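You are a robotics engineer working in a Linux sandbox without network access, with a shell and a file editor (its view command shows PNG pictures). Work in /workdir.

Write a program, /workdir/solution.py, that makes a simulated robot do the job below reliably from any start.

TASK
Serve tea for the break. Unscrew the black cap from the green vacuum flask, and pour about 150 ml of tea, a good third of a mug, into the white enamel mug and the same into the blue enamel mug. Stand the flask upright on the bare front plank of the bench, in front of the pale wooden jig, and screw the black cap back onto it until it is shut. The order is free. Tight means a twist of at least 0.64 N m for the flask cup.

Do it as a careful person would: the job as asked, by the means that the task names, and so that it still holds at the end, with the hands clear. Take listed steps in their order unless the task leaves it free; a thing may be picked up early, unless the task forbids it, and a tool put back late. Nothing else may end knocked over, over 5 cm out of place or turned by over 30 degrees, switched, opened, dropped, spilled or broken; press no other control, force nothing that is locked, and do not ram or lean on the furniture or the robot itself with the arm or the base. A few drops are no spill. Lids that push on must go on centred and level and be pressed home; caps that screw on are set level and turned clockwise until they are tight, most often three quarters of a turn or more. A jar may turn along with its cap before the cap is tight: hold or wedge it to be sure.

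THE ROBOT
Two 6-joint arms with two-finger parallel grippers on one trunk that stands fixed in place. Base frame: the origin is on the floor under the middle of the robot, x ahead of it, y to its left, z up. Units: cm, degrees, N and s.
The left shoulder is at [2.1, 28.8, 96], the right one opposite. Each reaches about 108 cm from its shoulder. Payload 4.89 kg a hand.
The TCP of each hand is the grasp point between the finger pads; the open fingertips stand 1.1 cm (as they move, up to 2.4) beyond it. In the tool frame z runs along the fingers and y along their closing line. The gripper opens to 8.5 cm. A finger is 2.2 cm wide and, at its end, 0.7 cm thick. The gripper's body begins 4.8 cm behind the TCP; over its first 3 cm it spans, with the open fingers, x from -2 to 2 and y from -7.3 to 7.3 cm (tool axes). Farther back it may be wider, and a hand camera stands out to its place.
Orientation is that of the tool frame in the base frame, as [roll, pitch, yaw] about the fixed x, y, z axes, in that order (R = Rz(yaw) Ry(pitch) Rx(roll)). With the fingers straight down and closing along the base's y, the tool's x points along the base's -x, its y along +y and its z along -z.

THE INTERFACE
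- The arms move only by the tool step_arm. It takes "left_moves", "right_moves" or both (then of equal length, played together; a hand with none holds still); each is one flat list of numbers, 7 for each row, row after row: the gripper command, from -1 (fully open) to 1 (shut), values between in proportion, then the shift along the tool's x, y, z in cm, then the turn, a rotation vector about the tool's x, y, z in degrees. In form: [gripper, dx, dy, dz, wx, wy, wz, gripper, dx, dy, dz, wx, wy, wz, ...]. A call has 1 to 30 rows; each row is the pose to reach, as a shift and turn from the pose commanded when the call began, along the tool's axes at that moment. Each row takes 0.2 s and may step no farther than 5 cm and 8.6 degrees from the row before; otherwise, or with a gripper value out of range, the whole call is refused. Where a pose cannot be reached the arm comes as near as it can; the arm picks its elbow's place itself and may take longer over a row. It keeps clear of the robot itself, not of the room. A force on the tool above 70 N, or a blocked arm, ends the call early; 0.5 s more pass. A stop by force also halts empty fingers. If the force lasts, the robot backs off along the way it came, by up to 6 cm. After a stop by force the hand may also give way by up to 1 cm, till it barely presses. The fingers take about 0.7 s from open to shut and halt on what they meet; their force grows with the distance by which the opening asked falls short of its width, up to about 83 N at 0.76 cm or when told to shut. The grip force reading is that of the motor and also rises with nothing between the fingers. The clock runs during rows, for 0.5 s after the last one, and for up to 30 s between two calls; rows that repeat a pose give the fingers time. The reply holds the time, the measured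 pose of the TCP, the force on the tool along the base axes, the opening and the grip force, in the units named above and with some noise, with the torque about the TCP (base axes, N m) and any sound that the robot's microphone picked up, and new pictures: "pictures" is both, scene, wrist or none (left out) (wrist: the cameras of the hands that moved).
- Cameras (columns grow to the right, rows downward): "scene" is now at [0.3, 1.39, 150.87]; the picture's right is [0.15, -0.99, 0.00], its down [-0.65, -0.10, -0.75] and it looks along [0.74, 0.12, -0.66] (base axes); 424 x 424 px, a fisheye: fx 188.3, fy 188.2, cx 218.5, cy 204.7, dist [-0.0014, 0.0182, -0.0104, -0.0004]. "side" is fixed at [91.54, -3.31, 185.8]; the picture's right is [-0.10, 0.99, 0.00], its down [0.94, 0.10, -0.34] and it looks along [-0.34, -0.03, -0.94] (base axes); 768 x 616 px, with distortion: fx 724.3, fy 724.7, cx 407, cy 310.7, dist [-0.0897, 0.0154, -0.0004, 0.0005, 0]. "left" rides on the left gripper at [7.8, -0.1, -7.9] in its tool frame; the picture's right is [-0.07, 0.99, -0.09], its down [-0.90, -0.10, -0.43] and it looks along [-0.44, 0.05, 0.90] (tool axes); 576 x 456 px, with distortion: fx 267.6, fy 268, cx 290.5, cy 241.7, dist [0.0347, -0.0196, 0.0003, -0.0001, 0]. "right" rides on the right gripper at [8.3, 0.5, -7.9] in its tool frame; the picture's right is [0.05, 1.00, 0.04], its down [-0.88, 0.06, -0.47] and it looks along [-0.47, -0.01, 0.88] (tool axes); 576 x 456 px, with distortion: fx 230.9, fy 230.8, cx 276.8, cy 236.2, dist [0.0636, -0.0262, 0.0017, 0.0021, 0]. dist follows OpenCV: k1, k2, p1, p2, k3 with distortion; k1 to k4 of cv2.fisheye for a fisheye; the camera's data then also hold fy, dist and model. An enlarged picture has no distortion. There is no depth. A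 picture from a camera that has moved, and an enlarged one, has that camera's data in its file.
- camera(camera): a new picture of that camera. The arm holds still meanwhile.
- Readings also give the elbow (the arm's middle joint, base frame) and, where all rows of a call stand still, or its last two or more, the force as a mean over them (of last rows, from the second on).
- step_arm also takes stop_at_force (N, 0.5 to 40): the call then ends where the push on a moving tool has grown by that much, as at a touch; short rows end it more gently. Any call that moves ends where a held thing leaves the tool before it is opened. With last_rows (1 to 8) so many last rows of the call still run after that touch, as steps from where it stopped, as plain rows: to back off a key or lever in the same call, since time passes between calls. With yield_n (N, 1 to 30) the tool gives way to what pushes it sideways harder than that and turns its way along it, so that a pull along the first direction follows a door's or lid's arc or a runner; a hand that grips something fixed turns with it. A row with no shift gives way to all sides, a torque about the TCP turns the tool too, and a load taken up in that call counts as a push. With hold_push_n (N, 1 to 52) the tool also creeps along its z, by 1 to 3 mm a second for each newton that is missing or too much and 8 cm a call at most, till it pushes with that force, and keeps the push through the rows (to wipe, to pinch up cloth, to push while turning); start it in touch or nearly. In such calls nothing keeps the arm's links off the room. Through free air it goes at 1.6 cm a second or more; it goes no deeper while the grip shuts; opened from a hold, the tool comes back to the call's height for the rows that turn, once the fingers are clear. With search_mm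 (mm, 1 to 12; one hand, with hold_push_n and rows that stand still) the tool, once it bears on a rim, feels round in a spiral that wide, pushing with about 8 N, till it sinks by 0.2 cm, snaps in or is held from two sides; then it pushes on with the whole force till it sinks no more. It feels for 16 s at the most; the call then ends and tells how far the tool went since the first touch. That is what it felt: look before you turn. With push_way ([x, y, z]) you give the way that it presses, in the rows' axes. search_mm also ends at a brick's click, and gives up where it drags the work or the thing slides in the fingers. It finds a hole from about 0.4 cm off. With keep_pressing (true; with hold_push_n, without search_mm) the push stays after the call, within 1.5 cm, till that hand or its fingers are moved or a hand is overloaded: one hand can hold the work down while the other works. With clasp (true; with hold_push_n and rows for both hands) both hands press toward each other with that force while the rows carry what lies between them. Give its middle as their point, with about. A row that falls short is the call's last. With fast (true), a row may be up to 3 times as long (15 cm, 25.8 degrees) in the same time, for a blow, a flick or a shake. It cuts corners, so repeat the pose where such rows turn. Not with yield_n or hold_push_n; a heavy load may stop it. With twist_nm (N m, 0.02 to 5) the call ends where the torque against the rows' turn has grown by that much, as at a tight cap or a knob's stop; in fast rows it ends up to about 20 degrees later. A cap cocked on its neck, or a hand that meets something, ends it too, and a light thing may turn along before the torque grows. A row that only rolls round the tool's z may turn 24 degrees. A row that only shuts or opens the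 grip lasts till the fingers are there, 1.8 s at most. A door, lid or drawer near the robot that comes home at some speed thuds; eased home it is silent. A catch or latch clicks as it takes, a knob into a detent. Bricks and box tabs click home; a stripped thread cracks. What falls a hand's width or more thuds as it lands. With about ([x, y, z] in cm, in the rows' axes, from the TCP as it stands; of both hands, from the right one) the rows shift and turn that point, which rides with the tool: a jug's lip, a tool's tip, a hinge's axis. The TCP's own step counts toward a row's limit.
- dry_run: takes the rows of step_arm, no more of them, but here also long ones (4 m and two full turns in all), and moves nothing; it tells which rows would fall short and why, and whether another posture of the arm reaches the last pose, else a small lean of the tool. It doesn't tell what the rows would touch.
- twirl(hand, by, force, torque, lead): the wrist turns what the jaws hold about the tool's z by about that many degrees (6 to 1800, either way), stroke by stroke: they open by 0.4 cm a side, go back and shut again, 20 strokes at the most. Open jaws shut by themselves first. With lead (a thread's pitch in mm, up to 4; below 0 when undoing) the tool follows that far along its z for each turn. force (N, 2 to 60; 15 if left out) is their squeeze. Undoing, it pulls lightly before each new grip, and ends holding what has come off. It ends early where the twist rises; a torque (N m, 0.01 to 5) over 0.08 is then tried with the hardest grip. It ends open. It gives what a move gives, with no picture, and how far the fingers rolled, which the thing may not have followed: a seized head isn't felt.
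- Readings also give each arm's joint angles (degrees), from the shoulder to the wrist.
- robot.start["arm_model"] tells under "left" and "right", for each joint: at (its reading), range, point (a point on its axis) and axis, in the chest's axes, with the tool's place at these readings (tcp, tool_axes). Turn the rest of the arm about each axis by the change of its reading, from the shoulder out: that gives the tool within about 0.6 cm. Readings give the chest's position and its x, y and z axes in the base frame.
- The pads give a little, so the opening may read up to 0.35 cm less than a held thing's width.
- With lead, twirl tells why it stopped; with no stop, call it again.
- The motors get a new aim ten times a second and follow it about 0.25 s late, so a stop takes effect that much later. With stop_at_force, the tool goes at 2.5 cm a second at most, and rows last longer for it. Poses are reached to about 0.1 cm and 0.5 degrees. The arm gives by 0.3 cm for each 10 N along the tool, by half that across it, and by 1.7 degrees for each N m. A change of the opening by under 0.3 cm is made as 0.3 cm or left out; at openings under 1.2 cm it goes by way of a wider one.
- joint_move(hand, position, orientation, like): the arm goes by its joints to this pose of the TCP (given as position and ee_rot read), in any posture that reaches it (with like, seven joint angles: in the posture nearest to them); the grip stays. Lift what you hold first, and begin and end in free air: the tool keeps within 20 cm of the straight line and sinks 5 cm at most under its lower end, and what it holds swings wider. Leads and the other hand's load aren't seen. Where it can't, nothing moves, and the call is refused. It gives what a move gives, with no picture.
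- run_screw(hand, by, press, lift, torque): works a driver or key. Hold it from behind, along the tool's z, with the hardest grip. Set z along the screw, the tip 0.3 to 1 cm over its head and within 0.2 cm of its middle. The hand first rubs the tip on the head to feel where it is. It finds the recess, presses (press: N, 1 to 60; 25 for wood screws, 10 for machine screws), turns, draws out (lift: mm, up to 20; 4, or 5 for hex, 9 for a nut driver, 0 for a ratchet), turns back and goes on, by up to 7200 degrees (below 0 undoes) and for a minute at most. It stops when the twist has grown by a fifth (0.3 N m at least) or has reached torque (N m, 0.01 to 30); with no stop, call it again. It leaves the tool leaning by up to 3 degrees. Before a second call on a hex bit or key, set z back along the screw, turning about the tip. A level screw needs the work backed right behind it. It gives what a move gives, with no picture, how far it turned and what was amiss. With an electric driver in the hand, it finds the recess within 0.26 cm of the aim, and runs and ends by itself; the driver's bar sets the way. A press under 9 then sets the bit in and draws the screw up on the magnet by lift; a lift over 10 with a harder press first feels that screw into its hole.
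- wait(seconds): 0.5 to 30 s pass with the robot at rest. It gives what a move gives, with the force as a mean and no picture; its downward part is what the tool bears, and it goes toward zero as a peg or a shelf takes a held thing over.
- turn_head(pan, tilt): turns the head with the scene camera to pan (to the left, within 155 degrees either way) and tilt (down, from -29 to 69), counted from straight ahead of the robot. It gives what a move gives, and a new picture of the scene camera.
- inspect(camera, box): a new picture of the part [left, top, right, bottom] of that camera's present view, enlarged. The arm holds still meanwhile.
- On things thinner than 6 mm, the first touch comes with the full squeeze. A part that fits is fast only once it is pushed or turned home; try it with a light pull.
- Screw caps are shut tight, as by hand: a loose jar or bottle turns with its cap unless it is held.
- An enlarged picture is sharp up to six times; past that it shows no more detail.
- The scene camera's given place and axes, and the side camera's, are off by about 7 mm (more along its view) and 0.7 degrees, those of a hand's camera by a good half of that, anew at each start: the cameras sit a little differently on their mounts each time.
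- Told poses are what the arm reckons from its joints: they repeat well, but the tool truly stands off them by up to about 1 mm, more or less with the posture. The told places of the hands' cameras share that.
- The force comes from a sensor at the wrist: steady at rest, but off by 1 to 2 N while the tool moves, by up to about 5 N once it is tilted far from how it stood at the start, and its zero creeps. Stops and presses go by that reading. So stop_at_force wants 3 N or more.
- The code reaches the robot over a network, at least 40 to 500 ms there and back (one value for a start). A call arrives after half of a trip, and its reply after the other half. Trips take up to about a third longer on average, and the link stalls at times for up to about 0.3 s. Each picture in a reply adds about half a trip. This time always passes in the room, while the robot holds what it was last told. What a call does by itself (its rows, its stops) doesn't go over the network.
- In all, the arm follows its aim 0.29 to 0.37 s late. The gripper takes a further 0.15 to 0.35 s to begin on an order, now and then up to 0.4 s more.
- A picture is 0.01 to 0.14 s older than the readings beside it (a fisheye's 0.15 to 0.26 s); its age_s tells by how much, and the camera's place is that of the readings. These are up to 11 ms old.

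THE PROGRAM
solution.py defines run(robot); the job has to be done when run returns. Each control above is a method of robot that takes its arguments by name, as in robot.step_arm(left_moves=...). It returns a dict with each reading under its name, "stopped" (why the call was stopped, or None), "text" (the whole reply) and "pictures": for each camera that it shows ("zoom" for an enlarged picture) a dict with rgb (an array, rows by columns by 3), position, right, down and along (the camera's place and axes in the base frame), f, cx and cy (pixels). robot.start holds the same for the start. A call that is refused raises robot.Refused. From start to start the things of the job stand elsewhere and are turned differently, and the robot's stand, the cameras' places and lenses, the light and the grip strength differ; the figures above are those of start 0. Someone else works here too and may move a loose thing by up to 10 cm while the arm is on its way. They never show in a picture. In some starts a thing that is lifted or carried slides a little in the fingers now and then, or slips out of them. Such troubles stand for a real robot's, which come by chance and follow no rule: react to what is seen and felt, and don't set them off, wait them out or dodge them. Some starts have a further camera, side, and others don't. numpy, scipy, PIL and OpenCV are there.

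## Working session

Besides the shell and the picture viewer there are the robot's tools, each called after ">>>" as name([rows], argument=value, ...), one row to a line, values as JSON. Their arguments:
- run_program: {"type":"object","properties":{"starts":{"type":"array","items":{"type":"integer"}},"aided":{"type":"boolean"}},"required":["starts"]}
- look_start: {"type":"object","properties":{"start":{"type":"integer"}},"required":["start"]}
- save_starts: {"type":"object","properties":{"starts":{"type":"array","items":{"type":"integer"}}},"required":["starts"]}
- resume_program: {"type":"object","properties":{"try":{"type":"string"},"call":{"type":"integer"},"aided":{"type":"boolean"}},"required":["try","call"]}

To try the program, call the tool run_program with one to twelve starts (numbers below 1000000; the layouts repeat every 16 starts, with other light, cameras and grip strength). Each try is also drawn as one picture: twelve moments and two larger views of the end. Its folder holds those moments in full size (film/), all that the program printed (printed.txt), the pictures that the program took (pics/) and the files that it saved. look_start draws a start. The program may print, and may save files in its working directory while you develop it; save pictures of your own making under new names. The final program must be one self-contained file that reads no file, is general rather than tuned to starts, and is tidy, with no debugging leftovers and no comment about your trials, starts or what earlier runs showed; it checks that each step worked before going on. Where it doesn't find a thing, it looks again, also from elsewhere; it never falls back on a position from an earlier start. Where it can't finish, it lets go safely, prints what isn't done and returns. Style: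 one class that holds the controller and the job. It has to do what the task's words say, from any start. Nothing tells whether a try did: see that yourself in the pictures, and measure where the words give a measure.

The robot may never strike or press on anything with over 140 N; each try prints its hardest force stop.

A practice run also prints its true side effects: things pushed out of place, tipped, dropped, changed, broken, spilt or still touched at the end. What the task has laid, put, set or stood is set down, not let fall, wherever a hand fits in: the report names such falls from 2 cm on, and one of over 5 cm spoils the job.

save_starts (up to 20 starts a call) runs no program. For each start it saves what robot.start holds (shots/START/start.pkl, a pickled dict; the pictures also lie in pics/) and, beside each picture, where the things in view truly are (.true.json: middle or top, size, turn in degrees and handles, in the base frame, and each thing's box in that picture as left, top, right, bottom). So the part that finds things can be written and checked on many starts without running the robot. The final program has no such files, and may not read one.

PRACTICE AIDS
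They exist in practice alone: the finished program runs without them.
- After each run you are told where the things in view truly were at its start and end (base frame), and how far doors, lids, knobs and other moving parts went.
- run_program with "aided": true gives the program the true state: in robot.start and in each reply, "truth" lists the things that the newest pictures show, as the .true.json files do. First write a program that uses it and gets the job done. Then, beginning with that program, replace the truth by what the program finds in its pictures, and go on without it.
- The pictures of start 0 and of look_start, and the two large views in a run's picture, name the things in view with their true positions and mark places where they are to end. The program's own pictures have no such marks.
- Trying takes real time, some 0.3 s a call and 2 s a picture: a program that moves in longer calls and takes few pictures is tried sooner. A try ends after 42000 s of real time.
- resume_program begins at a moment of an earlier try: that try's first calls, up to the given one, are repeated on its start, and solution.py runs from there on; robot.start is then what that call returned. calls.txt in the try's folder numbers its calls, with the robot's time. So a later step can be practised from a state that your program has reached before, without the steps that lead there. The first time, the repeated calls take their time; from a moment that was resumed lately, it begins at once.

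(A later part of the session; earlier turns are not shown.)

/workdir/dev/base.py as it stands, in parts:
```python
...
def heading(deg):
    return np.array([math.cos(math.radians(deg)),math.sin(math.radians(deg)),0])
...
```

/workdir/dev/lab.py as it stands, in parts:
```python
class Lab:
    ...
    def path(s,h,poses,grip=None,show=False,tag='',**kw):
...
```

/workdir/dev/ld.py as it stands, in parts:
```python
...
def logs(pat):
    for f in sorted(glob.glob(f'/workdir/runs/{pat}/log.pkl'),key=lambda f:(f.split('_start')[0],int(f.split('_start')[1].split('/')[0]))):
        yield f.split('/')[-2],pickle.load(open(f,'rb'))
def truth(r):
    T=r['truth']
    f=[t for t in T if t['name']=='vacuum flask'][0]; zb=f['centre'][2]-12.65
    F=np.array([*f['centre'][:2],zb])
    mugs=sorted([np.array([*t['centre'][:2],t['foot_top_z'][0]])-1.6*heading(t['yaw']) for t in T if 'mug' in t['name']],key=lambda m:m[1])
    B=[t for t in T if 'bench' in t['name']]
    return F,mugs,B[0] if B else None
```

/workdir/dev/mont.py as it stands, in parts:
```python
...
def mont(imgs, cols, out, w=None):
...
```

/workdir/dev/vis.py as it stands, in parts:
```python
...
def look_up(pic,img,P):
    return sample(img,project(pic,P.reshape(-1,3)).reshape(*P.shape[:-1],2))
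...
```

```bash
cd /workdir && cat dev/vis.py dev/ld.py dev/mont.py dev/e6.py dev/e5.py; nproc; free -g
```

```text
from base import *
from scipy import ndimage
from scipy.optimize import least_squares
from scipy.spatial import ConvexHull

def cam_axes(pic): return np.array([pic['right'],pic['down'],pic['along']])
def flatten(pic,px):
    K=np.array([[pic['f'],0,pic['cx']],[0,pic.get('fy',pic['f']),pic['cy']],[0,0,1.]])
    px=np.asarray(px,float).reshape(-1,1,2)
    if pic.get('model')=='fisheye': return cv2.fisheye.undistortPoints(px,K,np.asarray(pic['dist'],float))[:,0]
    return cv2.undistortPoints(px,K,np.asarray(pic.get('dist',np.zeros(5)),float))[:,0]
def on_plane(pic,px,z):
    f=flatten(pic,px); d=np.c_[f,np.ones(len(f))]@cam_axes(pic)
    return pic['position']+d*((z-pic['position'][2])/d[:,2])[:,None]
def sample(img,px):
    px=px.astype(np.float32)
    return cv2.remap(img,px[...,0],px[...,1],cv2.INTER_LINEAR,borderMode=cv2.BORDER_REPLICATE)
def look_up(pic,img,P):
    return sample(img,project(pic,P.reshape(-1,3)).reshape(*P.shape[:-1],2))
def green_outline(pic):
    rgb=cv2.GaussianBlur(pic['rgb'].astype(np.float32),(0,0),0.8)
    green=(rgb[...,1]-np.maximum(rgb[...,0],rgb[...,2]))/(rgb[...,1]+10)
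    lab,n=ndimage.label(ndimage.binary_opening(green>0.2,iterations=2))
    if not n: return None
    core=lab==np.argmax(np.bincount(lab.ravel())[1:])+1
    if core.sum()<150: return None
    mask=ndimage.binary_opening(green>0.35*np.median(green[core]),iterations=2)
    mask=cv2.morphologyEx(mask.astype(np.uint8),cv2.MORPH_CLOSE,np.ones((5,5),np.uint8))
    lab,n=ndimage.label(mask); mask=lab==np.bincount(lab[core]).argmax()
    px=max(cv2.findContours(mask.astype(np.uint8),cv2.RETR_EXTERNAL,cv2.CHAIN_APPROX_NONE)[0],key=len)[:,0].astype(float)
    along=ndimage.gaussian_filter1d(px,4,axis=0,order=1,mode='wrap')
    out=np.c_[-along[:,1],along[:,0]]; out/=np.linalg.norm(out,axis=1,keepdims=True)+1e-9
    steps=np.arange(-1.5,2.5+0.012*np.sqrt(mask.sum()),0.25)
    prof=sample(rgb,px[:,None]+steps[:,None]*out[:,None])
    jump=np.linalg.norm(prof[:,4:]-prof[:,:-4],axis=2)
    px=px+steps[2:-2][jump.argmax(1)][:,None]*out
    h,w=mask.shape
    px=px[(px>4).all(1)&(px<[w-5,h-5]).all(1)]
    return px[::max(1,len(px)//250)]
RING=np.array([heading(a) for a in range(0,360,10)])
PROF=dict(r=3.7,h0=1.3,h1=19.3,h2=19.7,r2=3.4,rn=2.6,top=25.3,c0=19.95,rc=3.65)
def hull_gap(pic,flat,foot,R,rings):
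    P=np.concatenate([(RING*r+UP*h) for h,r in rings])@R.T+foot-pic['position']
    X=P@cam_axes(pic).T
    eq=ConvexHull(X[:,:2]/np.maximum(X[:,2:],0.3)).equations
    return (flat@eq[:,:2].T+eq[:,2]).max(1)
def flask_gap(pic,flat,foot,R,size,capped,p=PROF):
    g=hull_gap(pic,flat,foot,R*size,[(p['h0'],p['r']),(p['h1'],p['r']),(p['h2'],p['r2'])])
    if capped: g=np.maximum(g,-hull_gap(pic,flat,foot,R*size,[(p['c0'],p['rc']),(25,p['rc'])]))
    else: g=np.minimum(g,hull_gap(pic,flat,foot,R*size,[(15,p['rn']),(p['top'],p['rn'])]))
    return g*pic['f']
import pickle,glob,sys,numpy as np,cv2
from base import heading,UP
def logs(pat):
    for f in sorted(glob.glob(f'/workdir/runs/{pat}/log.pkl'),key=lambda f:(f.split('_start')[0],int(f.split('_start')[1].split('/')[0]))):
        yield f.split('/')[-2],pickle.load(open(f,'rb'))
def truth(r):
    T=r['truth']
    f=[t for t in T if t['name']=='vacuum flask'][0]; zb=f['centre'][2]-12.65
    F=np.array([*f['centre'][:2],zb])
    mugs=sorted([np.array([*t['centre'][:2],t['foot_top_z'][0]])-1.6*heading(t['yaw']) for t in T if 'mug' in t['name']],key=lambda m:m[1])
    B=[t for t in T if 'bench' in t['name']]
    return F,mugs,B[0] if B else None
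import sys, numpy as np, cv2
def mont(imgs, cols, out, w=None):
    if w:
        imgs=[cv2.resize(i,(w,int(i.shape[0]*w/i.shape[1])),interpolation=cv2.INTER_AREA if w<i.shape[1] else cv2.INTER_CUBIC) for i in imgs]
    H=max(i.shape[0] for i in imgs); W=max(i.shape[1] for i in imgs)
    rows=(len(imgs)+cols-1)//cols
    M=np.zeros((rows*H,cols*W,3),np.uint8)
    for k,i in enumerate(imgs):
        M[k//cols*H:k//cols*H+i.shape[0],k%cols*W:k%cols*W+i.shape[1]]=i
    cv2.imwrite(out,M)
if __name__=='__main__':
    out=sys.argv[1]; cols=int(sys.argv[2]); w=int(sys.argv[3])
    ims=[]
    for f in sys.argv[4:]:
        i=cv2.imread(f); cv2.putText(i,f[-28:],(3,14),0,0.45,(0,255,255),1); ims.append(i)
    mont(ims,cols,out,w or None)
def run(robot):
    L=Lab(robot); L.brief=lambda *a:None
    try:
        r=L.call('turn_head',pan=0,tilt=36); sc=r['pictures']['scene']
        L.call('inspect',tag='wide',camera='scene',box=boxat(sc,[85,0,84],120))
        def things():
            T=L.last['truth']
            f=[t for t in T if t['name']=='vacuum flask'][0]; zb=f['foot_top_z'][0]
            F=np.array([*f['centre'][:2],zb])
            mugs=sorted([np.array([*t['centre'][:2],zb])-1.6*heading(t['yaw']) for t in T if 'mug' in t['name']],key=lambda m:m[1])
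            return F,mugs
        F,mugs=things(); zb=F[2]
        for m in mugs: L.call('inspect',tag='mug',camera='scene',box=boxat(sc,m+UP*5,18))
        L.call('inspect',tag='flask',camera='scene',box=boxat(sc,F+UP*13,32))
        B=[t for t in L.last['truth'] if 'bench' in t['name']][0]; bn=heading(B['yaw']+90); bt=heading(B['yaw']+180); B=np.array(B['top'])
        H,C,sg=('left','right',1) if mugs[0][1]+mugs[1][1]>0 else ('right','left',-1)
        best=None
        for t in np.arange(-40,40,1.):
            W=B-bn*8+bt*t
            sc_=min(84-np.linalg.norm(W[:2]-[6,-42*sg]),min(np.linalg.norm(W-m) for m in mugs)-13)
            if best is None or sc_>best[0]: best=(sc_,W)
        W=best[1]; W[2]=zb
        yaw=-20*sg
        R=level_tool(yaw,5)
        L.move(C,np.array([48,-35*sg,125]))
        L.jm(H,np.array([55,F[1]+sg*10,zb+24]),level_tool(0,5),like=[10,20,0,110,40,-80,0])
        L.call('camera',tag='far',camera=H)
        L.move(H,F-heading(yaw)*18+UP*16,R,pictures='both',tag='mid')
        F,mugs=things()
        L.move(H,F-heading(yaw)*9+UP*14,pictures='both',tag='near')
        F,mugs=things()
        L.move(H,F-heading(yaw)*6+UP*14,pictures='both',tag='near2')
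        F,mugs=things()
        L.move(H,F+heading(yaw)*0.2+UP*14,v=1.5,stop_at_force=8)
        L.move(H,grip=1,pictures='both',tag='grip')
        p=L.cmd[H][0]
        for dz in (1,2,3,5,7,10): L.move(H,p+UP*dz,v=1,tag='F')
        for k in (0.33,0.66,1): L.move(H,p+UP*10+(W-F)*k,v=1.5,tag='F')
        for k in (1,2,1,0,1,2,1,0): L.move(H,p+UP*10+(W-F)+[0,sg*k*8,0],v=1.5,tag='F')
        L.move(H,p+(W-F)-UP*1,stop_at_force=6,tag='down')
        L.move(H,grip=-1)
        L.move(H,p+(W-F),pictures='both')
        L.move(H,grip=1,tag='grip',pictures='both')
        F,mugs=things()
        Rc=down_tool(180)
        L.move(C,F+UP*29,Rc)
        L.move(C,F+UP*23,Rc,v=1.5,stop_at_force=8)
        L.move(C,grip=1)
        r=L.call('twirl',hand=C,by=-900,force=60,torque=3,lead=-3)
        L.cmd[C]=L.pose(C); c=L.cmd[C][0]
        L.call('camera',camera=C)
        for dz in (1,2,3,4,5.5): L.move(C,c+UP*dz,v=1,tag='C',**({'pictures':'both'} if dz==1 else {}))
        for k in (1,2,3): L.move(C,c+UP*5.5+[0,-sg*k*7,0],v=1.5,tag='C')
        p=L.cmd[H][0]
        for dz in (1,2,3,5,7,10): L.move(H,p+UP*dz,v=1,tag='F',**({'pictures':'both'} if dz==1 else {}))
        for k in (1,2,1,0,1,2,1,0): L.move(H,p+UP*10+[0,sg*k*8,0],v=1.5,tag='F')
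        L.move(C,tag='C',pictures='both')
    finally:
        L.save()
def run(robot):
    L=Lab(robot); L.brief=lambda *a:None
    try:
        r=L.call('turn_head',pan=0,tilt=38); sc=r['pictures']['scene']
        T=r['truth']
        f=[t for t in T if t['name']=='vacuum flask'][0]; zb=f['foot_top_z'][0]
        F=np.array([*f['centre'][:2],zb])
        mugs=sorted([np.array([*t['centre'][:2],zb])-1.6*heading(t['yaw']) for t in T if 'mug' in t['name']],key=lambda m:m[1])
        H,C,sg=('right','left',-1) if F[1]>5 else ('left','right',1)
        M=mugs[1] if H=='left' else mugs[0]
        key=round(F[1])
        sched={2:[80,84,88,92,96,102,110],17:[82,88,94,100,108],-13:[85,92,100,110],-15:[78,82,86,90,95,100,110]}[key]
        yaw=-25*sg
        R=level_tool(yaw,5)
        L.jm(H,F-heading(yaw)*18+UP*22,R,like=[10,20,0,110,40,-80,0])
        L.move(H,F-heading(yaw)*9+UP*13)
        L.move(H,F+heading(yaw)*0.2+UP*13,v=1.5)
        L.move(H,grip=1)
        Rc=down_tool(180)
        L.move(C,F+UP*31,Rc)
        L.move(C,F+UP*23,Rc,v=1.5,stop_at_force=8)
        L.move(C,grip=1)
        r=L.call('twirl',hand=C,by=-720,force=60,torque=3,lead=-3); print(r['text'][-100:])
        L.cmd[C]=L.pose(C)
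        L.move(C,L.cmd[C][0]+UP*5.5,v=1)
        L.move(C,np.array([60,-40*sg,zb+30]))
        print('cap grip',L.last[C+'_opening'])
        p,R=L.cmd[H]
        d=heading(yaw-90*sg); lip=R.T@(F+UP*25.3+d*2.6-p)
        yaw=-10*sg; R=level_tool(yaw,5); d=heading(yaw-90*sg); ax=np.cross(UP,d)
        def pose(th):
            Rt=turn(ax,th)@R
            c,s=math.cos(math.radians(th)),math.sin(math.radians(th))
            z=max(9.5+max(0,5*c),25.3*c+1.2*s+1.5)
            back=0.3+max(0,60-th)*0.14
            return M+UP*z-d*back-Rt@lip,Rt
        L.move(H,p+UP*2,v=0.5)
        L.move(H,p+UP*10,v=2)
        L.move(H,pose(0)[0]+UP*8.5,pose(0)[1],v=2)
        L.move(H,*pose(0),v=2,pictures='wrist')
        print('flask grip',L.last[H+'_opening'])
        L.call('inspect',tag='empty',camera='scene',box=boxat(sc,M+UP*8,17))
        L.path(H,[pose(a) for a in 72*(1-np.cos(np.linspace(0,np.pi,16)[1:]))/2],tag='tilt'); th=72
        f0=L.last[H+'_force'][2]
        for t in sched:
            r=L.path(H,[pose((th+t)/2)]+[pose(t)]*4,tag='th%d'%t); th=t
            out=[(r['clock'],r.get(H+'_mean force',[0,0,0])[2])]
            for i in range(2):
                r=L.path(H,[pose(t)],tag='hold'); out.append((r['clock'],r.get(H+'_mean force',[0,0,0])[2]))
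            L.call('inspect',tag='th%d'%t,camera='scene',box=boxat(sc,M+UP*8,17))
            print(t,out,flush=True)
            if r[H+'_force'][2]-f0>3.2: break
        L.path(H,[pose(a) for a in np.linspace(th,0,16)[1:]],tag='back')
        L.call('inspect',tag='end',camera='scene',box=boxat(sc,M+UP*8,17))
        for i in range(3): L.call('wait',seconds=0.5)
        L.call('inspect',tag='end',camera='scene',box=boxat(sc,M+UP*8,17))
    finally:
        L.save()
2
               total        used        free      shared  buff/cache   available
Mem:               3           0           3           0           0           3
Swap:              0           0           0
```

View /workdir/start0/pics/000_scene.png

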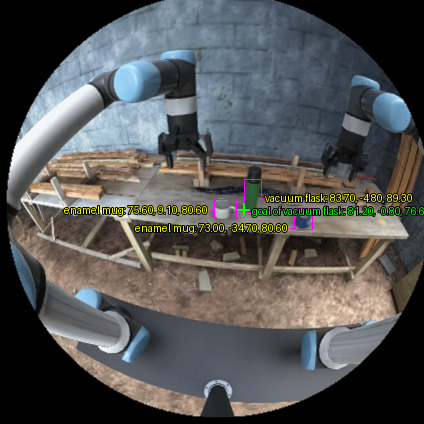

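View /workdir/start0/pics/000_side.png

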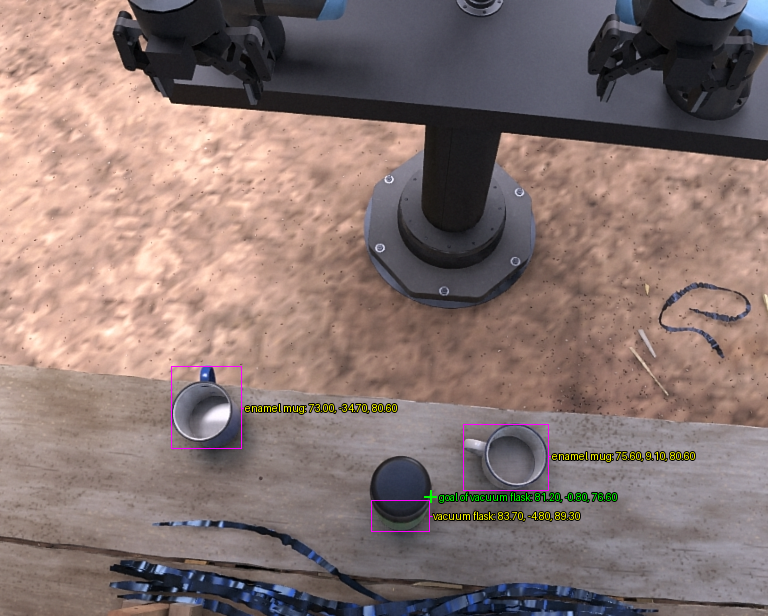

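```bash
cd /workdir && ls runs/008_start0 runs/008_start0/pics shots shots/0 shots/0/pics; cat dev/t1.py dev/t2.py dev/a6.py; cat shots/0/pics/*scene*.true.json
```

```text
runs/008_start0:
calls.txt
film
film.png
log.pkl
pics
printed.txt
solution.py

runs/008_start0/pics:
000_left.json
000_left.png
000_right.json
000_right.png
000_scene.json
000_scene.png
000_side.json
000_side.png
001_scene.json
001_scene.png
002_zoom.json
002_zoom.png
003_zoom.json
003_zoom.png
004_zoom.json
004_zoom.png
005_zoom.json
005_zoom.png
009_right.json
009_right.png
010_right.json
010_right.png
010_scene.json
010_scene.png
011_right.json
011_right.png
011_scene.json
011_scene.png
012_right.json
012_right.png
012_scene.json
012_scene.png
014_right.json
014_right.png
014_scene.json
014_scene.png
040_right.json
040_right.png
040_scene.json
040_scene.png
041_right.json
041_right.png
041_scene.json
041_scene.png
048_left.json
048_left.png
049_left.json
049_left.png
049_scene.json
049_scene.png
058_right.json
058_right.png
058_scene.json
058_scene.png
075_left.json
075_left.png
075_scene.json
075_scene.png

shots:
0
1
10
100
1000
1001
1002
1003
101
102
103
11
12
13
14
15
16
17
18
19
2
3
4
5
500012
54321
6
7
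77777
8
9
900013

shots/0:
pics
start.pkl

shots/0/pics:
000_left.json
000_left.png
000_left.true.json
000_right.json
000_right.png
000_right.true.json
000_scene.json
000_scene.png
000_scene.true.json
000_side.json
000_side.png
000_side.true.json
from ld import *; from vis import *; from mont import mont
import time
np.set_printoptions(precision=2,suppress=True,linewidth=200)
D=[];ims=[]
for n,L in logs('008*'):
    H=[x for x in L if x[1]=='joint_move'][0][3]['hand']
    F,M,B=truth(L[0][4])
    pics=[[x for x in L if x[2]==t][0][4]['pictures'][H] for t in ('far','mid','near','near2')]
    fl=[flatten(p,green_outline(p)) for p in pics]
    keys=['r','h0','h1','h2','c0']
    def res(x):
        p=dict(PROF); p.update(zip(keys,x[2:]))
        return np.concatenate([flask_gap(pic,f,F+[x[0],x[1],0],np.eye(3),1,True,p) for pic,f in zip(pics,fl)])
    t=time.time();s=least_squares(res,[0,0]+[PROF[k] for k in keys],loss='cauchy',f_scale=1,diff_step=None)
    R=level_tool(-20 if H=='left' else 20)
    print(n,(R.T@[*s.x[:2],0])[1:],s.x[2:],np.median(np.abs(s.fun)).round(2),(np.abs(s.fun)<1.5).mean().round(2),round(time.time()-t,2))
    im=cv2.resize(pics[2]['rgb'][:,:,::-1],None,fx=2,fy=2)
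    for u,v in green_outline(pics[2]): cv2.circle(im,(int(2*u+1),int(2*v+1)),1,(0,0,255),-1)
    u=int(project(pics[2],F+UP*12)[0,0]*2)
    ims.append(im[250:800,u-150:u+150])
mont(ims,6,'m1.png')
from ld import *; from vis import *; from mont import mont
ims=[]
for n,L in logs('008*'):
    H=[x for x in L if x[1]=='joint_move'][0][3]['hand']
    r=[x for x in L if x[2]=='mid'][0][4]; pic=r['pictures'][H]
    p=np.array(r[H+'_position']);R=Rot.from_euler('xyz',r[H+'_ee_rot'],degrees=True).as_matrix()
    z,y=np.mgrid[3:-5:-0.025,-7:7:0.025]
    P=np.stack([np.full_like(y,1.1),y,z],-1)@R.T+p
    im=look_up(pic,pic['rgb'],P)[:,:,::-1]
    im=(255*(im/255.)**0.7).astype(np.uint8)
    o=r[H+'_opening']/2
    for sg in (1,-1):
      for yy in (o,o+0.7):
        for zz in (1.1,-2.65): cv2.circle(im,(int((sg*yy+7)*40),int((3-zz)*40)),2,(0,0,255),-1)
    ims.append(im)
mont(ims,3,'m1.png')
import pickle,sys,glob,numpy as np,time
for f in sorted(glob.glob(sys.argv[1]+'_start*/log.pkl')):
    L=pickle.load(open(f,'rb'))
    H=[x for x in L if x[1]=='joint_move'][0][3]['hand']; C='left' if H=='right' else 'right'
    print(f,H,time.ctime(L[0][4]['wall'][0])[11:19],time.ctime(L[-1][4]['wall'][1])[11:19]); out=[]; prev={}; last=None
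    for n,name,tag,kw,r in L:
        T=r.get('truth',[])
        if 'clock' not in r: continue
        fl=[t for t in T if t['name']=='vacuum flask']; cp=[t for t in T if t['name']=='flask cup']
        s=None
        if tag in('F','grip') and fl: s='%s%.1f/%d'%(tag[0],round(2*(r[H+'_position'][2]-fl[0]['centre'][2]-1.35))/2+0,fl[0]['tilt'])+('(%s,%d)'%(r[H+'_opening'],r[H+'_finger_force']) if tag=='grip' else '')
        if tag=='C' and cp: s='C%.1f/%d'%(round(5*(r[C+'_position'][2]-cp[0]['centre'][2]))/5+0,cp[0]['tilt'])
        if s: out.append(s if s!=last else '.'); last=s
        if r['stopped'] and tag!='down' and name!='twirl': out.append('[%d %s]'%(n,r['stopped'][:110]))
        ms=[t['centre'][:2] for t in T if 'mug' in t['name']]
        if len(ms)==2:
            if 'm' in prev and np.abs(np.array(ms)-prev['m']).max()>0.3: out.append('MUG%d %s->%s'%(n,prev['m'],ms))
            prev['m']=ms
        if fl and n<14:
            if 'f' in prev and np.abs(np.array(fl[0]['centre'])-prev['f']).max()>0.3: out.append('FLASK%d %s %s->%s'%(n,tag,prev['f'],fl[0]['centre']))
            prev['f']=fl[0]['centre']
    print('   ',' '.join(out))
{"time_s": 0.0, "things": [{"name": "vacuum flask", "centre": [83.7, -4.8, 89.3], "size": [7.6, 7.6, 25.3], "yaw": 156.0, "tilt": 0, "foot_top_z": [76.6, 101.9], "box": [244, 179, 261, 212]}, {"name": "enamel mug", "centre": [75.6, 9.1, 80.6], "size": [11.8, 8.6, 8.0], "yaw": -100.0, "tilt": 0, "foot_top_z": [76.6, 84.6], "handles": [[74.7, 3.5, 81.7]], "box": [214, 199, 236, 219]}, {"name": "enamel mug", "centre": [73.0, -34.7, 80.6], "size": [11.8, 8.6, 8.0], "yaw": -171.0, "tilt": 0, "foot_top_z": [76.6, 84.6], "handles": [[67.4, -35.6, 81.7]], "box": [294, 208, 312, 229]}, {"name": "bare bench front", "top": [81.2, -0.8, 76.6],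 "size": [124.0, 25.0], "yaw": -89.0}]}
```

```bash
cd /workdir/dev && cat > lay.py <<'E'
import json,glob,numpy as np
from base import *
def layout(s):
    T=[]
    for f in glob.glob(f'/workdir/shots/{s}/pics/*.true.json'):
        for t in json.load(open(f))['things']:
            t.pop('box',None)
            if t not in T: T.append(t)
    return T
if __name__=='__main__':
  np.set_printoptions(precision=1,suppress=True)
  for s in range(16):
    T=layout(s)
    f=[t for t in T if t['name']=='vacuum flask'][0]
    ms=sorted([t for t in T if 'mug' in t['name']],key=lambda t:t['centre'][1])
    B=[t for t in T if 'bench' in t['name']][0]
    n=heading(B['yaw']+90); t_=heading(B['yaw']+180); b=np.array(B['top'])
    loc=lambda p:np.array([(p-b)@n,(p-b)@t_])
    print(s,'B',b,B['yaw']+90,'F',np.array(f['centre'][:2]),loc(np.array(f['centre'])),f['size'],*[('M',(np.array(m['centre'])-1.6*heading(m['yaw']))[:2],loc(np.array(m['centre'])-1.6*heading(m['yaw'])),m['yaw'],m['size']) for m in ms])
E
python3 lay.py | sed 's/array//g'; python3 - <<'E'
import sys; sys.path.insert(0,'/workdir/dev')
from lay import *
for s in (0,16,1,17,100,1000,54321):
    print(s,[(t['name'],t.get('size')) for t in layout(s)])
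E
```

```text
0 B [81.2 -0.8 76.6] 1.0 F [83.7 -4.8] [ 2.4 -4. ] [7.6, 7.6, 25.3] ('M', ([ 74.6, -34.4]), ([ -7.2, -33.5]), -171.0, [11.8, 8.6, 8.0]) ('M', ([75.9, 10.7]), ([-5.1, 11.6]), -100.0, [11.8, 8.6, 8.0])
1 B [80.9  5.6 76. ] 1.0 F [75.4 17.3] [-5.3 11.8] [7.6, 7.6, 25.3] ('M', ([75.9, -2.1]), ([-5.1, -7.6]), -84.0, [11.8, 8.6, 8.0]) ('M', ([81.4, 37.4]), ([ 1.1, 31.8]), -176.0, [11.8, 8.6, 8.0])
2 B [87.1 -2.6 76.9] -4.0 F [83.3 12. ] [-4.8 14.3] [7.6, 7.6, 25.3] ('M', ([ 89.2, -18. ]), ([  3.2, -15.2]), -21.0, [11.8, 8.6, 8.0]) ('M', ([95.3, 23.1]), ([ 6.4, 26.2]), 160.0, [11.8, 8.6, 8.0])
3 B [82.4 -1.  77.1] 0.0 F [73.4  1.6] [-9.   2.6] [7.6, 7.6, 25.3] ('M', ([ 84.4, -20.3]), ([  2. , -19.3]), 46.0, [11.8, 8.6, 8.0]) ('M', ([90.1, 36. ]), ([ 7.7, 37. ]), 129.0, [11.8, 8.6, 8.0])
4 B [86.3 -9.8 77.8] -6.0 F [ 79.  -15.3] [-6.7 -6.2] [7.6, 7.6, 25.3] ('M', ([ 85.2, -46.8]), ([  2.7, -36.9]), 114.0, [11.8, 8.6, 8.0]) ('M', ([82.5, 24. ]), ([-7.4, 33.2]), -168.0, [11.8, 8.6, 8.0])
5 B [81.1  6.1 76.3] 6.0 F [ 83.5 -16.1] [  0.1 -22.3] [7.6, 7.6, 25.3] ('M', ([ 76.4, -27.9]), ([ -8.2, -33.3]), -150.0, [11.8, 8.6, 8.0]) ('M', ([74.6, 17.4]), ([-5.2, 11.9]), 32.0, [11.8, 8.6, 8.0])
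6 B [88.7 -2.9 76.8] -1.0 F [88.2 -8.9] [-0.4 -6. ] [7.6, 7.6, 25.3] ('M', ([ 90. , -31.9]), ([  1.8, -29. ]), 82.0, [11.8, 8.6, 8.0]) ('M', ([86.9, 20.2]), ([-2.3, 23.1]), 49.0, [11.8, 8.6, 8.0])
7 B [85.   5.5 77.4] 5.0 F [91.5 12.8] [7.1 6.7] [7.6, 7.6, 25.3] ('M', ([ 92.2, -20.5]), ([  4.9, -26.6]), 56.0, [11.8, 8.6, 8.0]) ('M', ([81.1, 46.1]), ([-0.3, 40.8]), -73.0, [11.8, 8.6, 8.0])
8 B [90.1 -8.5 76.4] -3.0 F [ 91.7 -16.3] [ 2.  -7.7] [7.6, 7.6, 25.3] ('M', ([ 81.3, -48.5]), ([ -6.7, -40.4]), 171.0, [11.8, 8.6, 8.0]) ('M', ([93.9, 15.5]), ([ 2.5, 24.2]), 156.0, [11.8, 8.6, 8.0])
9 B [ 83.9 -11.3  77.5] -6.0 F [ 76.2 -13.2] [-7.5 -2.7] [7.6, 7.6, 25.3] ('M', ([ 79.9, -49.5]), ([  0. , -38.4]), 5.0, [11.8, 8.6, 8.0]) ('M', ([78.1, 15.8]), ([-8.6, 26.3]), -65.0, [11.8, 8.6, 8.0])
10 B [87.   8.4 76.3] 3.0 F [81.4  6.9] [-5.7 -1.2] [7.6, 7.6, 25.3] ('M', ([78.6, -5.3]), ([ -9.1, -13.3]), -76.0, [11.8, 8.6, 8.0]) ('M', ([78.4, 23. ]), ([-7.9, 15. ]), 70.0, [11.8, 8.6, 8.0])
11 B [87.7 -4.5 76.8] -5.0 F [ 89.2 -18.4] [  2.7 -13.7] [7.6, 7.6, 25.3] ('M', ([ 79.2, -43. ]), ([ -5.1, -39.1]), 131.0, [11.8, 8.6, 8.0]) ('M', ([87.1,  7.4]), ([-1.6, 11.8]), 73.0, [11.8, 8.6, 8.0])
12 B [83.4  1.6 76.6] -1.0 F [73.6 17.6] [-10.1  15.8] [7.6, 7.6, 25.3] ('M', ([ 76.6, -16.3]), ([ -6.5, -18. ]), 11.0, [11.8, 8.6, 8.0]) ('M', ([81.9, 37.9]), ([-2.2, 36.3]), 111.0, [11.8, 8.6, 8.0])
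13 B [83.1 13.1 77.3] 7.0 F [83.1 16. ] [0.4 2.9] [7.6, 7.6, 25.3] ('M', ([ 81.3, -20.4]), ([ -5.9, -33. ]), 83.0, [11.8, 8.6, 8.0]) ('M', ([83.1, 55.5]), ([ 5.1, 42. ]), -128.0, [11.8, 8.6, 8.0])
14 B [80.7 -1.7 76.2] 2.0 F [85.1 -1.7] [ 4.4 -0.2] [7.6, 7.6, 25.3] ('M', ([ 84.5, -41.1]), ([  2.4, -39.5]), 6.0, [11.8, 8.6, 8.0]) ('M', ([87.2, 11.3]), ([ 7. , 12.8]), 98.0, [11.8, 8.6, 8.0])
15 B [84.1 -0.9 76.4] -2.0 F [87.1 -4.3] [ 3.1 -3.3] [7.6, 7.6, 25.3] ('M', ([ 86.2, -24.9]), ([  3. , -23.9]), 81.0, [11.8, 8.6, 8.0]) ('M', ([86.1, 19.8]), ([ 1.2, 20.8]), -16.0, [11.8, 8.6, 8.0])
0 [('vacuum flask', [7.6, 7.6, 25.3]), ('enamel mug', [11.8, 8.6, 8.0]), ('enamel mug', [11.8, 8.6, 8.0]), ('bare bench front', [124.0, 25.0])]
16 [('vacuum flask', [7.6, 7.6, 25.3]), ('enamel mug', [11.8, 8.6, 8.0]), ('enamel mug', [11.8, 8.6, 8.0]), ('bare bench front', [124.0, 25.0]), ('flask cup', [7.4, 7.2, 6.6])]
1 [('vacuum flask', [7.6, 7.6, 25.3]), ('enamel mug', [11.8, 8.6, 8.0]), ('enamel mug', [11.8, 8.6, 8.0]), ('bare bench front', [124.0, 25.0]), ('flask cup', [7.4, 7.2, 6.6])]
17 [('vacuum flask', [7.6, 7.6, 25.3]), ('enamel mug', [11.8, 8.6, 8.0]), ('enamel mug', [11.8, 8.6, 8.0]), ('bare bench front', [124.0, 25.0]), ('flask cup', [7.4, 7.2, 6.6])]
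100 [('vacuum flask', [7.6, 7.6, 25.3]), ('enamel mug', [11.8, 8.6, 8.0]), ('enamel mug', [11.8, 8.6, 8.0]), ('bare bench front', [124.0, 25.0]), ('flask cup', [7.4, 7.2, 6.6])]
1000 [('vacuum flask', [7.6, 7.6, 25.3]), ('enamel mug', [11.8, 8.6, 8.0]), ('enamel mug', [11.8, 8.6, 8.0]), ('bare bench front', [124.0, 25.0])]
54321 [('vacuum flask', [7.6, 7.6, 25.3]), ('enamel mug', [11.8, 8.6, 8.0]), ('enamel mug', [11.8, 8.6, 8.0]), ('bare bench front', [124.0, 25.0]), ('flask cup', [7.4, 7.2, 6.6])]
```

View /workdir/runs/007_start3/film.png

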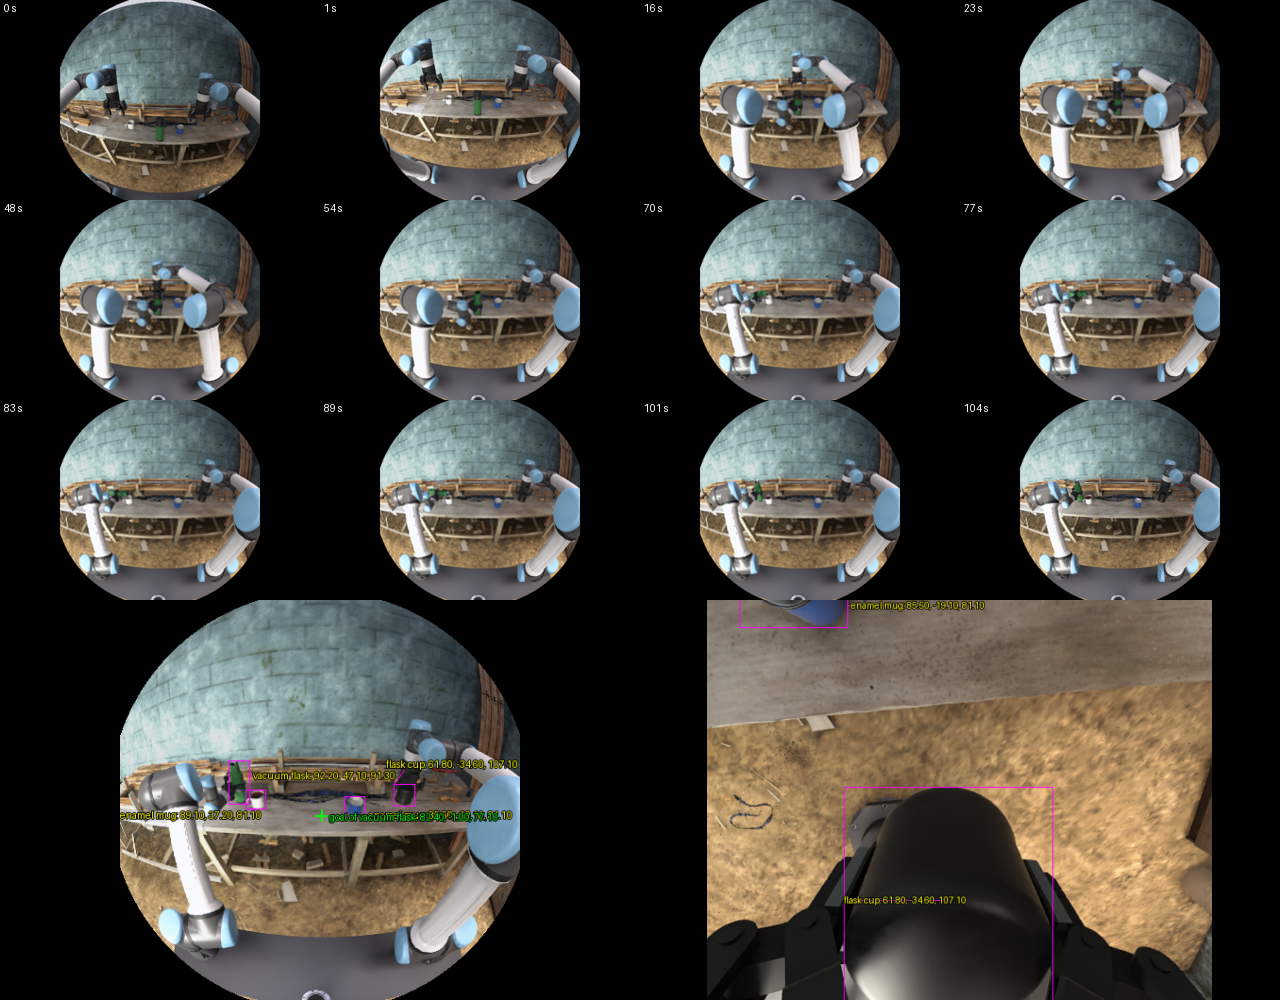

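```bash
cd /workdir/dev && cat > t3.py <<'E'
from ld import *; from vis import *; from mont import mont
ims=[]
for n,L in logs('008*'):
    F,M,B=truth(L[0][4])
    pic=[x for x in L if x[2]=='wide'][0][4]['pictures']['zoom']
    x,y=np.mgrid[125:50:-0.25,75:-75:-0.25]
    P=np.stack([x,y,np.full_like(x,F[2])],-1)
    im=look_up(pic,pic['rgb'],P)[:,:,::-1].copy()
    nn=heading(B['yaw']+90); t=heading(B['yaw']+180)
    for k in (-60,-30,0,30,60):
        q=np.array(B['top'])-14.5*nn+k*t
        cv2.circle(im,(int((75-q[1])*4),int((125-q[0])*4)),2,(0,0,255),-1)
    cv2.putText(im,n,(3,14),0,0.5,(0,255,255),1)
    ims.append(im)
mont(ims,3,'m1.png')
E
python3 t3.py
```

```text
(no output)
```

View /workdir/dev/m1.png

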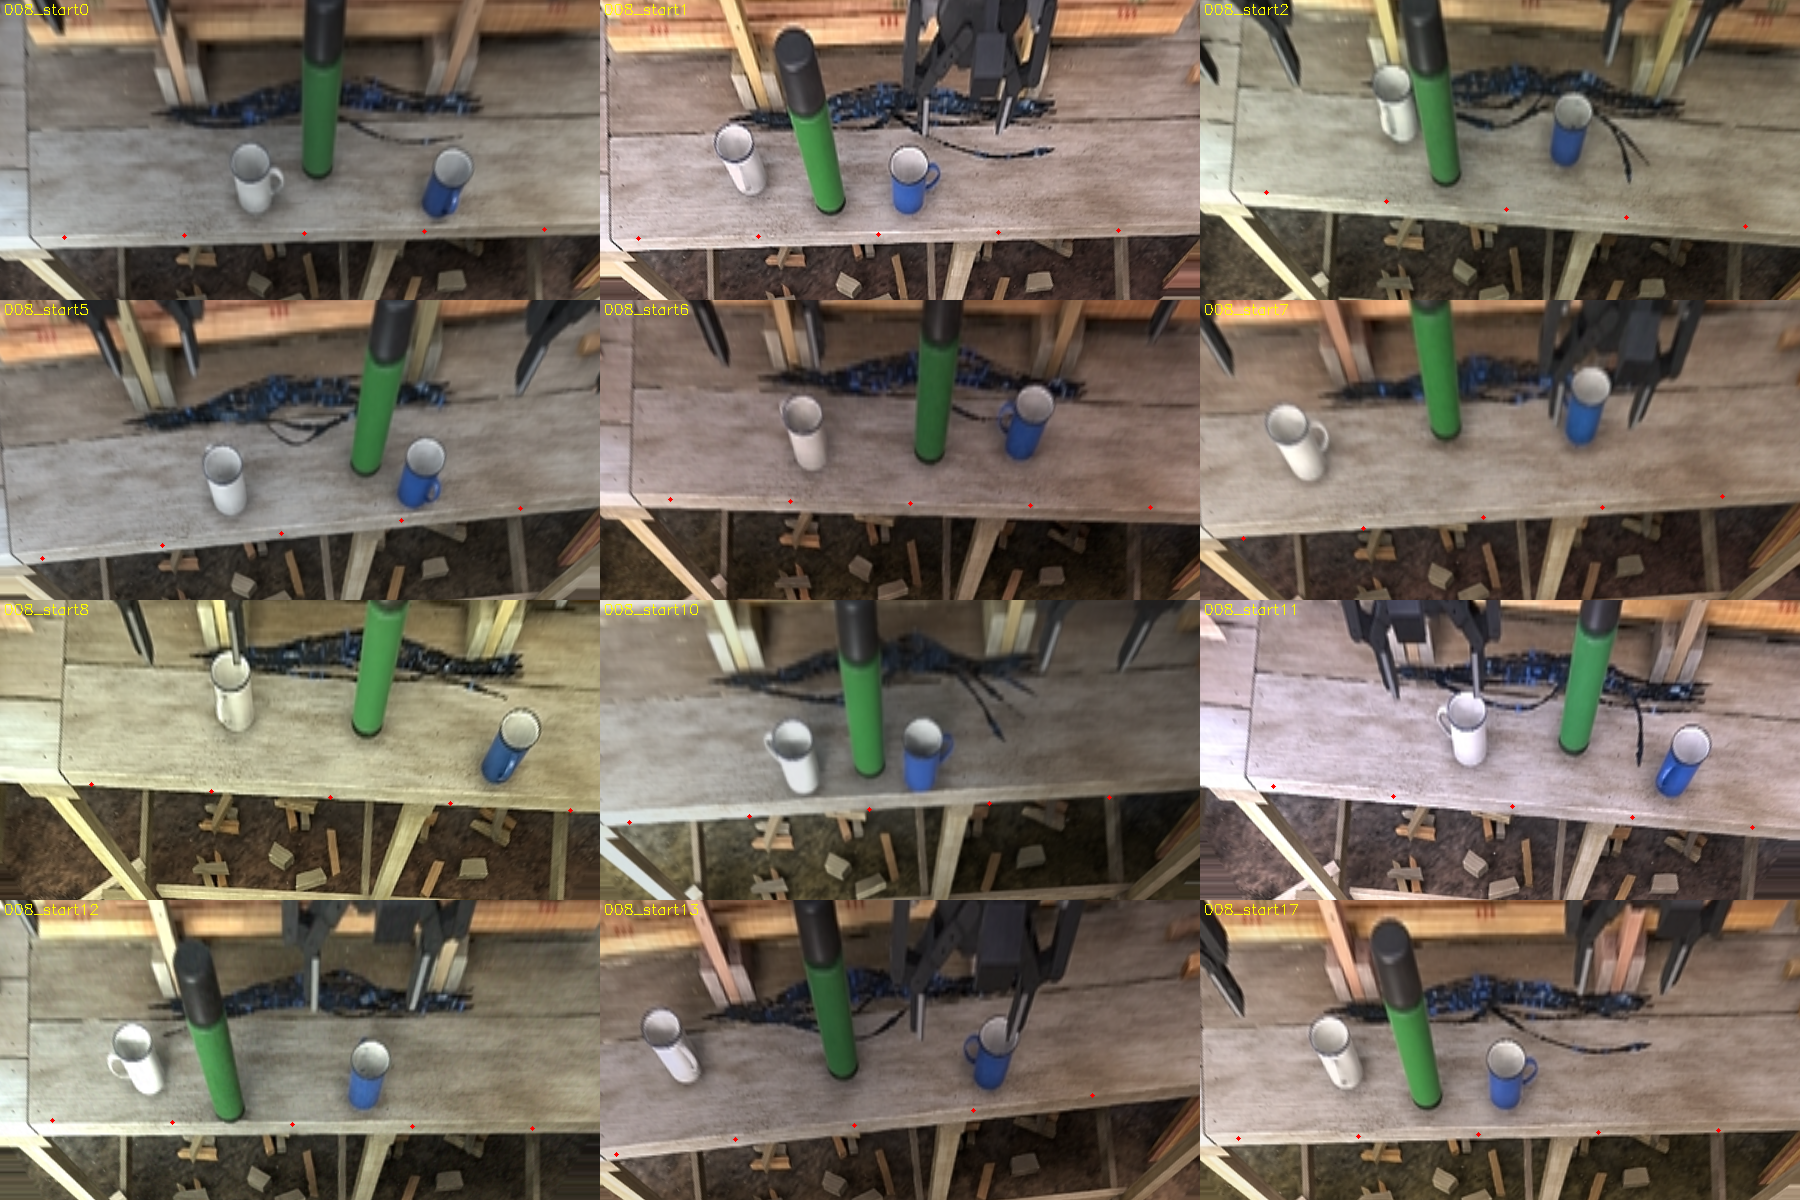

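```bash
cd /workdir/dev && cat > t4.py <<'E'
from ld import *; from vis import *; from mont import mont
ims=[]
for n,L in logs('007_start[349]'):
    Z=[x for x in L if x[1]=='inspect']
    for x in Z[-6:]:
        im=x[4]['pictures']['zoom']['rgb'][:,:,::-1].copy()
        cv2.putText(im,n+x[2],(3,24),0,0.8,(0,255,255),2)
        ims.append(im)
mont(ims,6,'m1.png',300)
E
python3 t4.py
```

```text
(no output)
```

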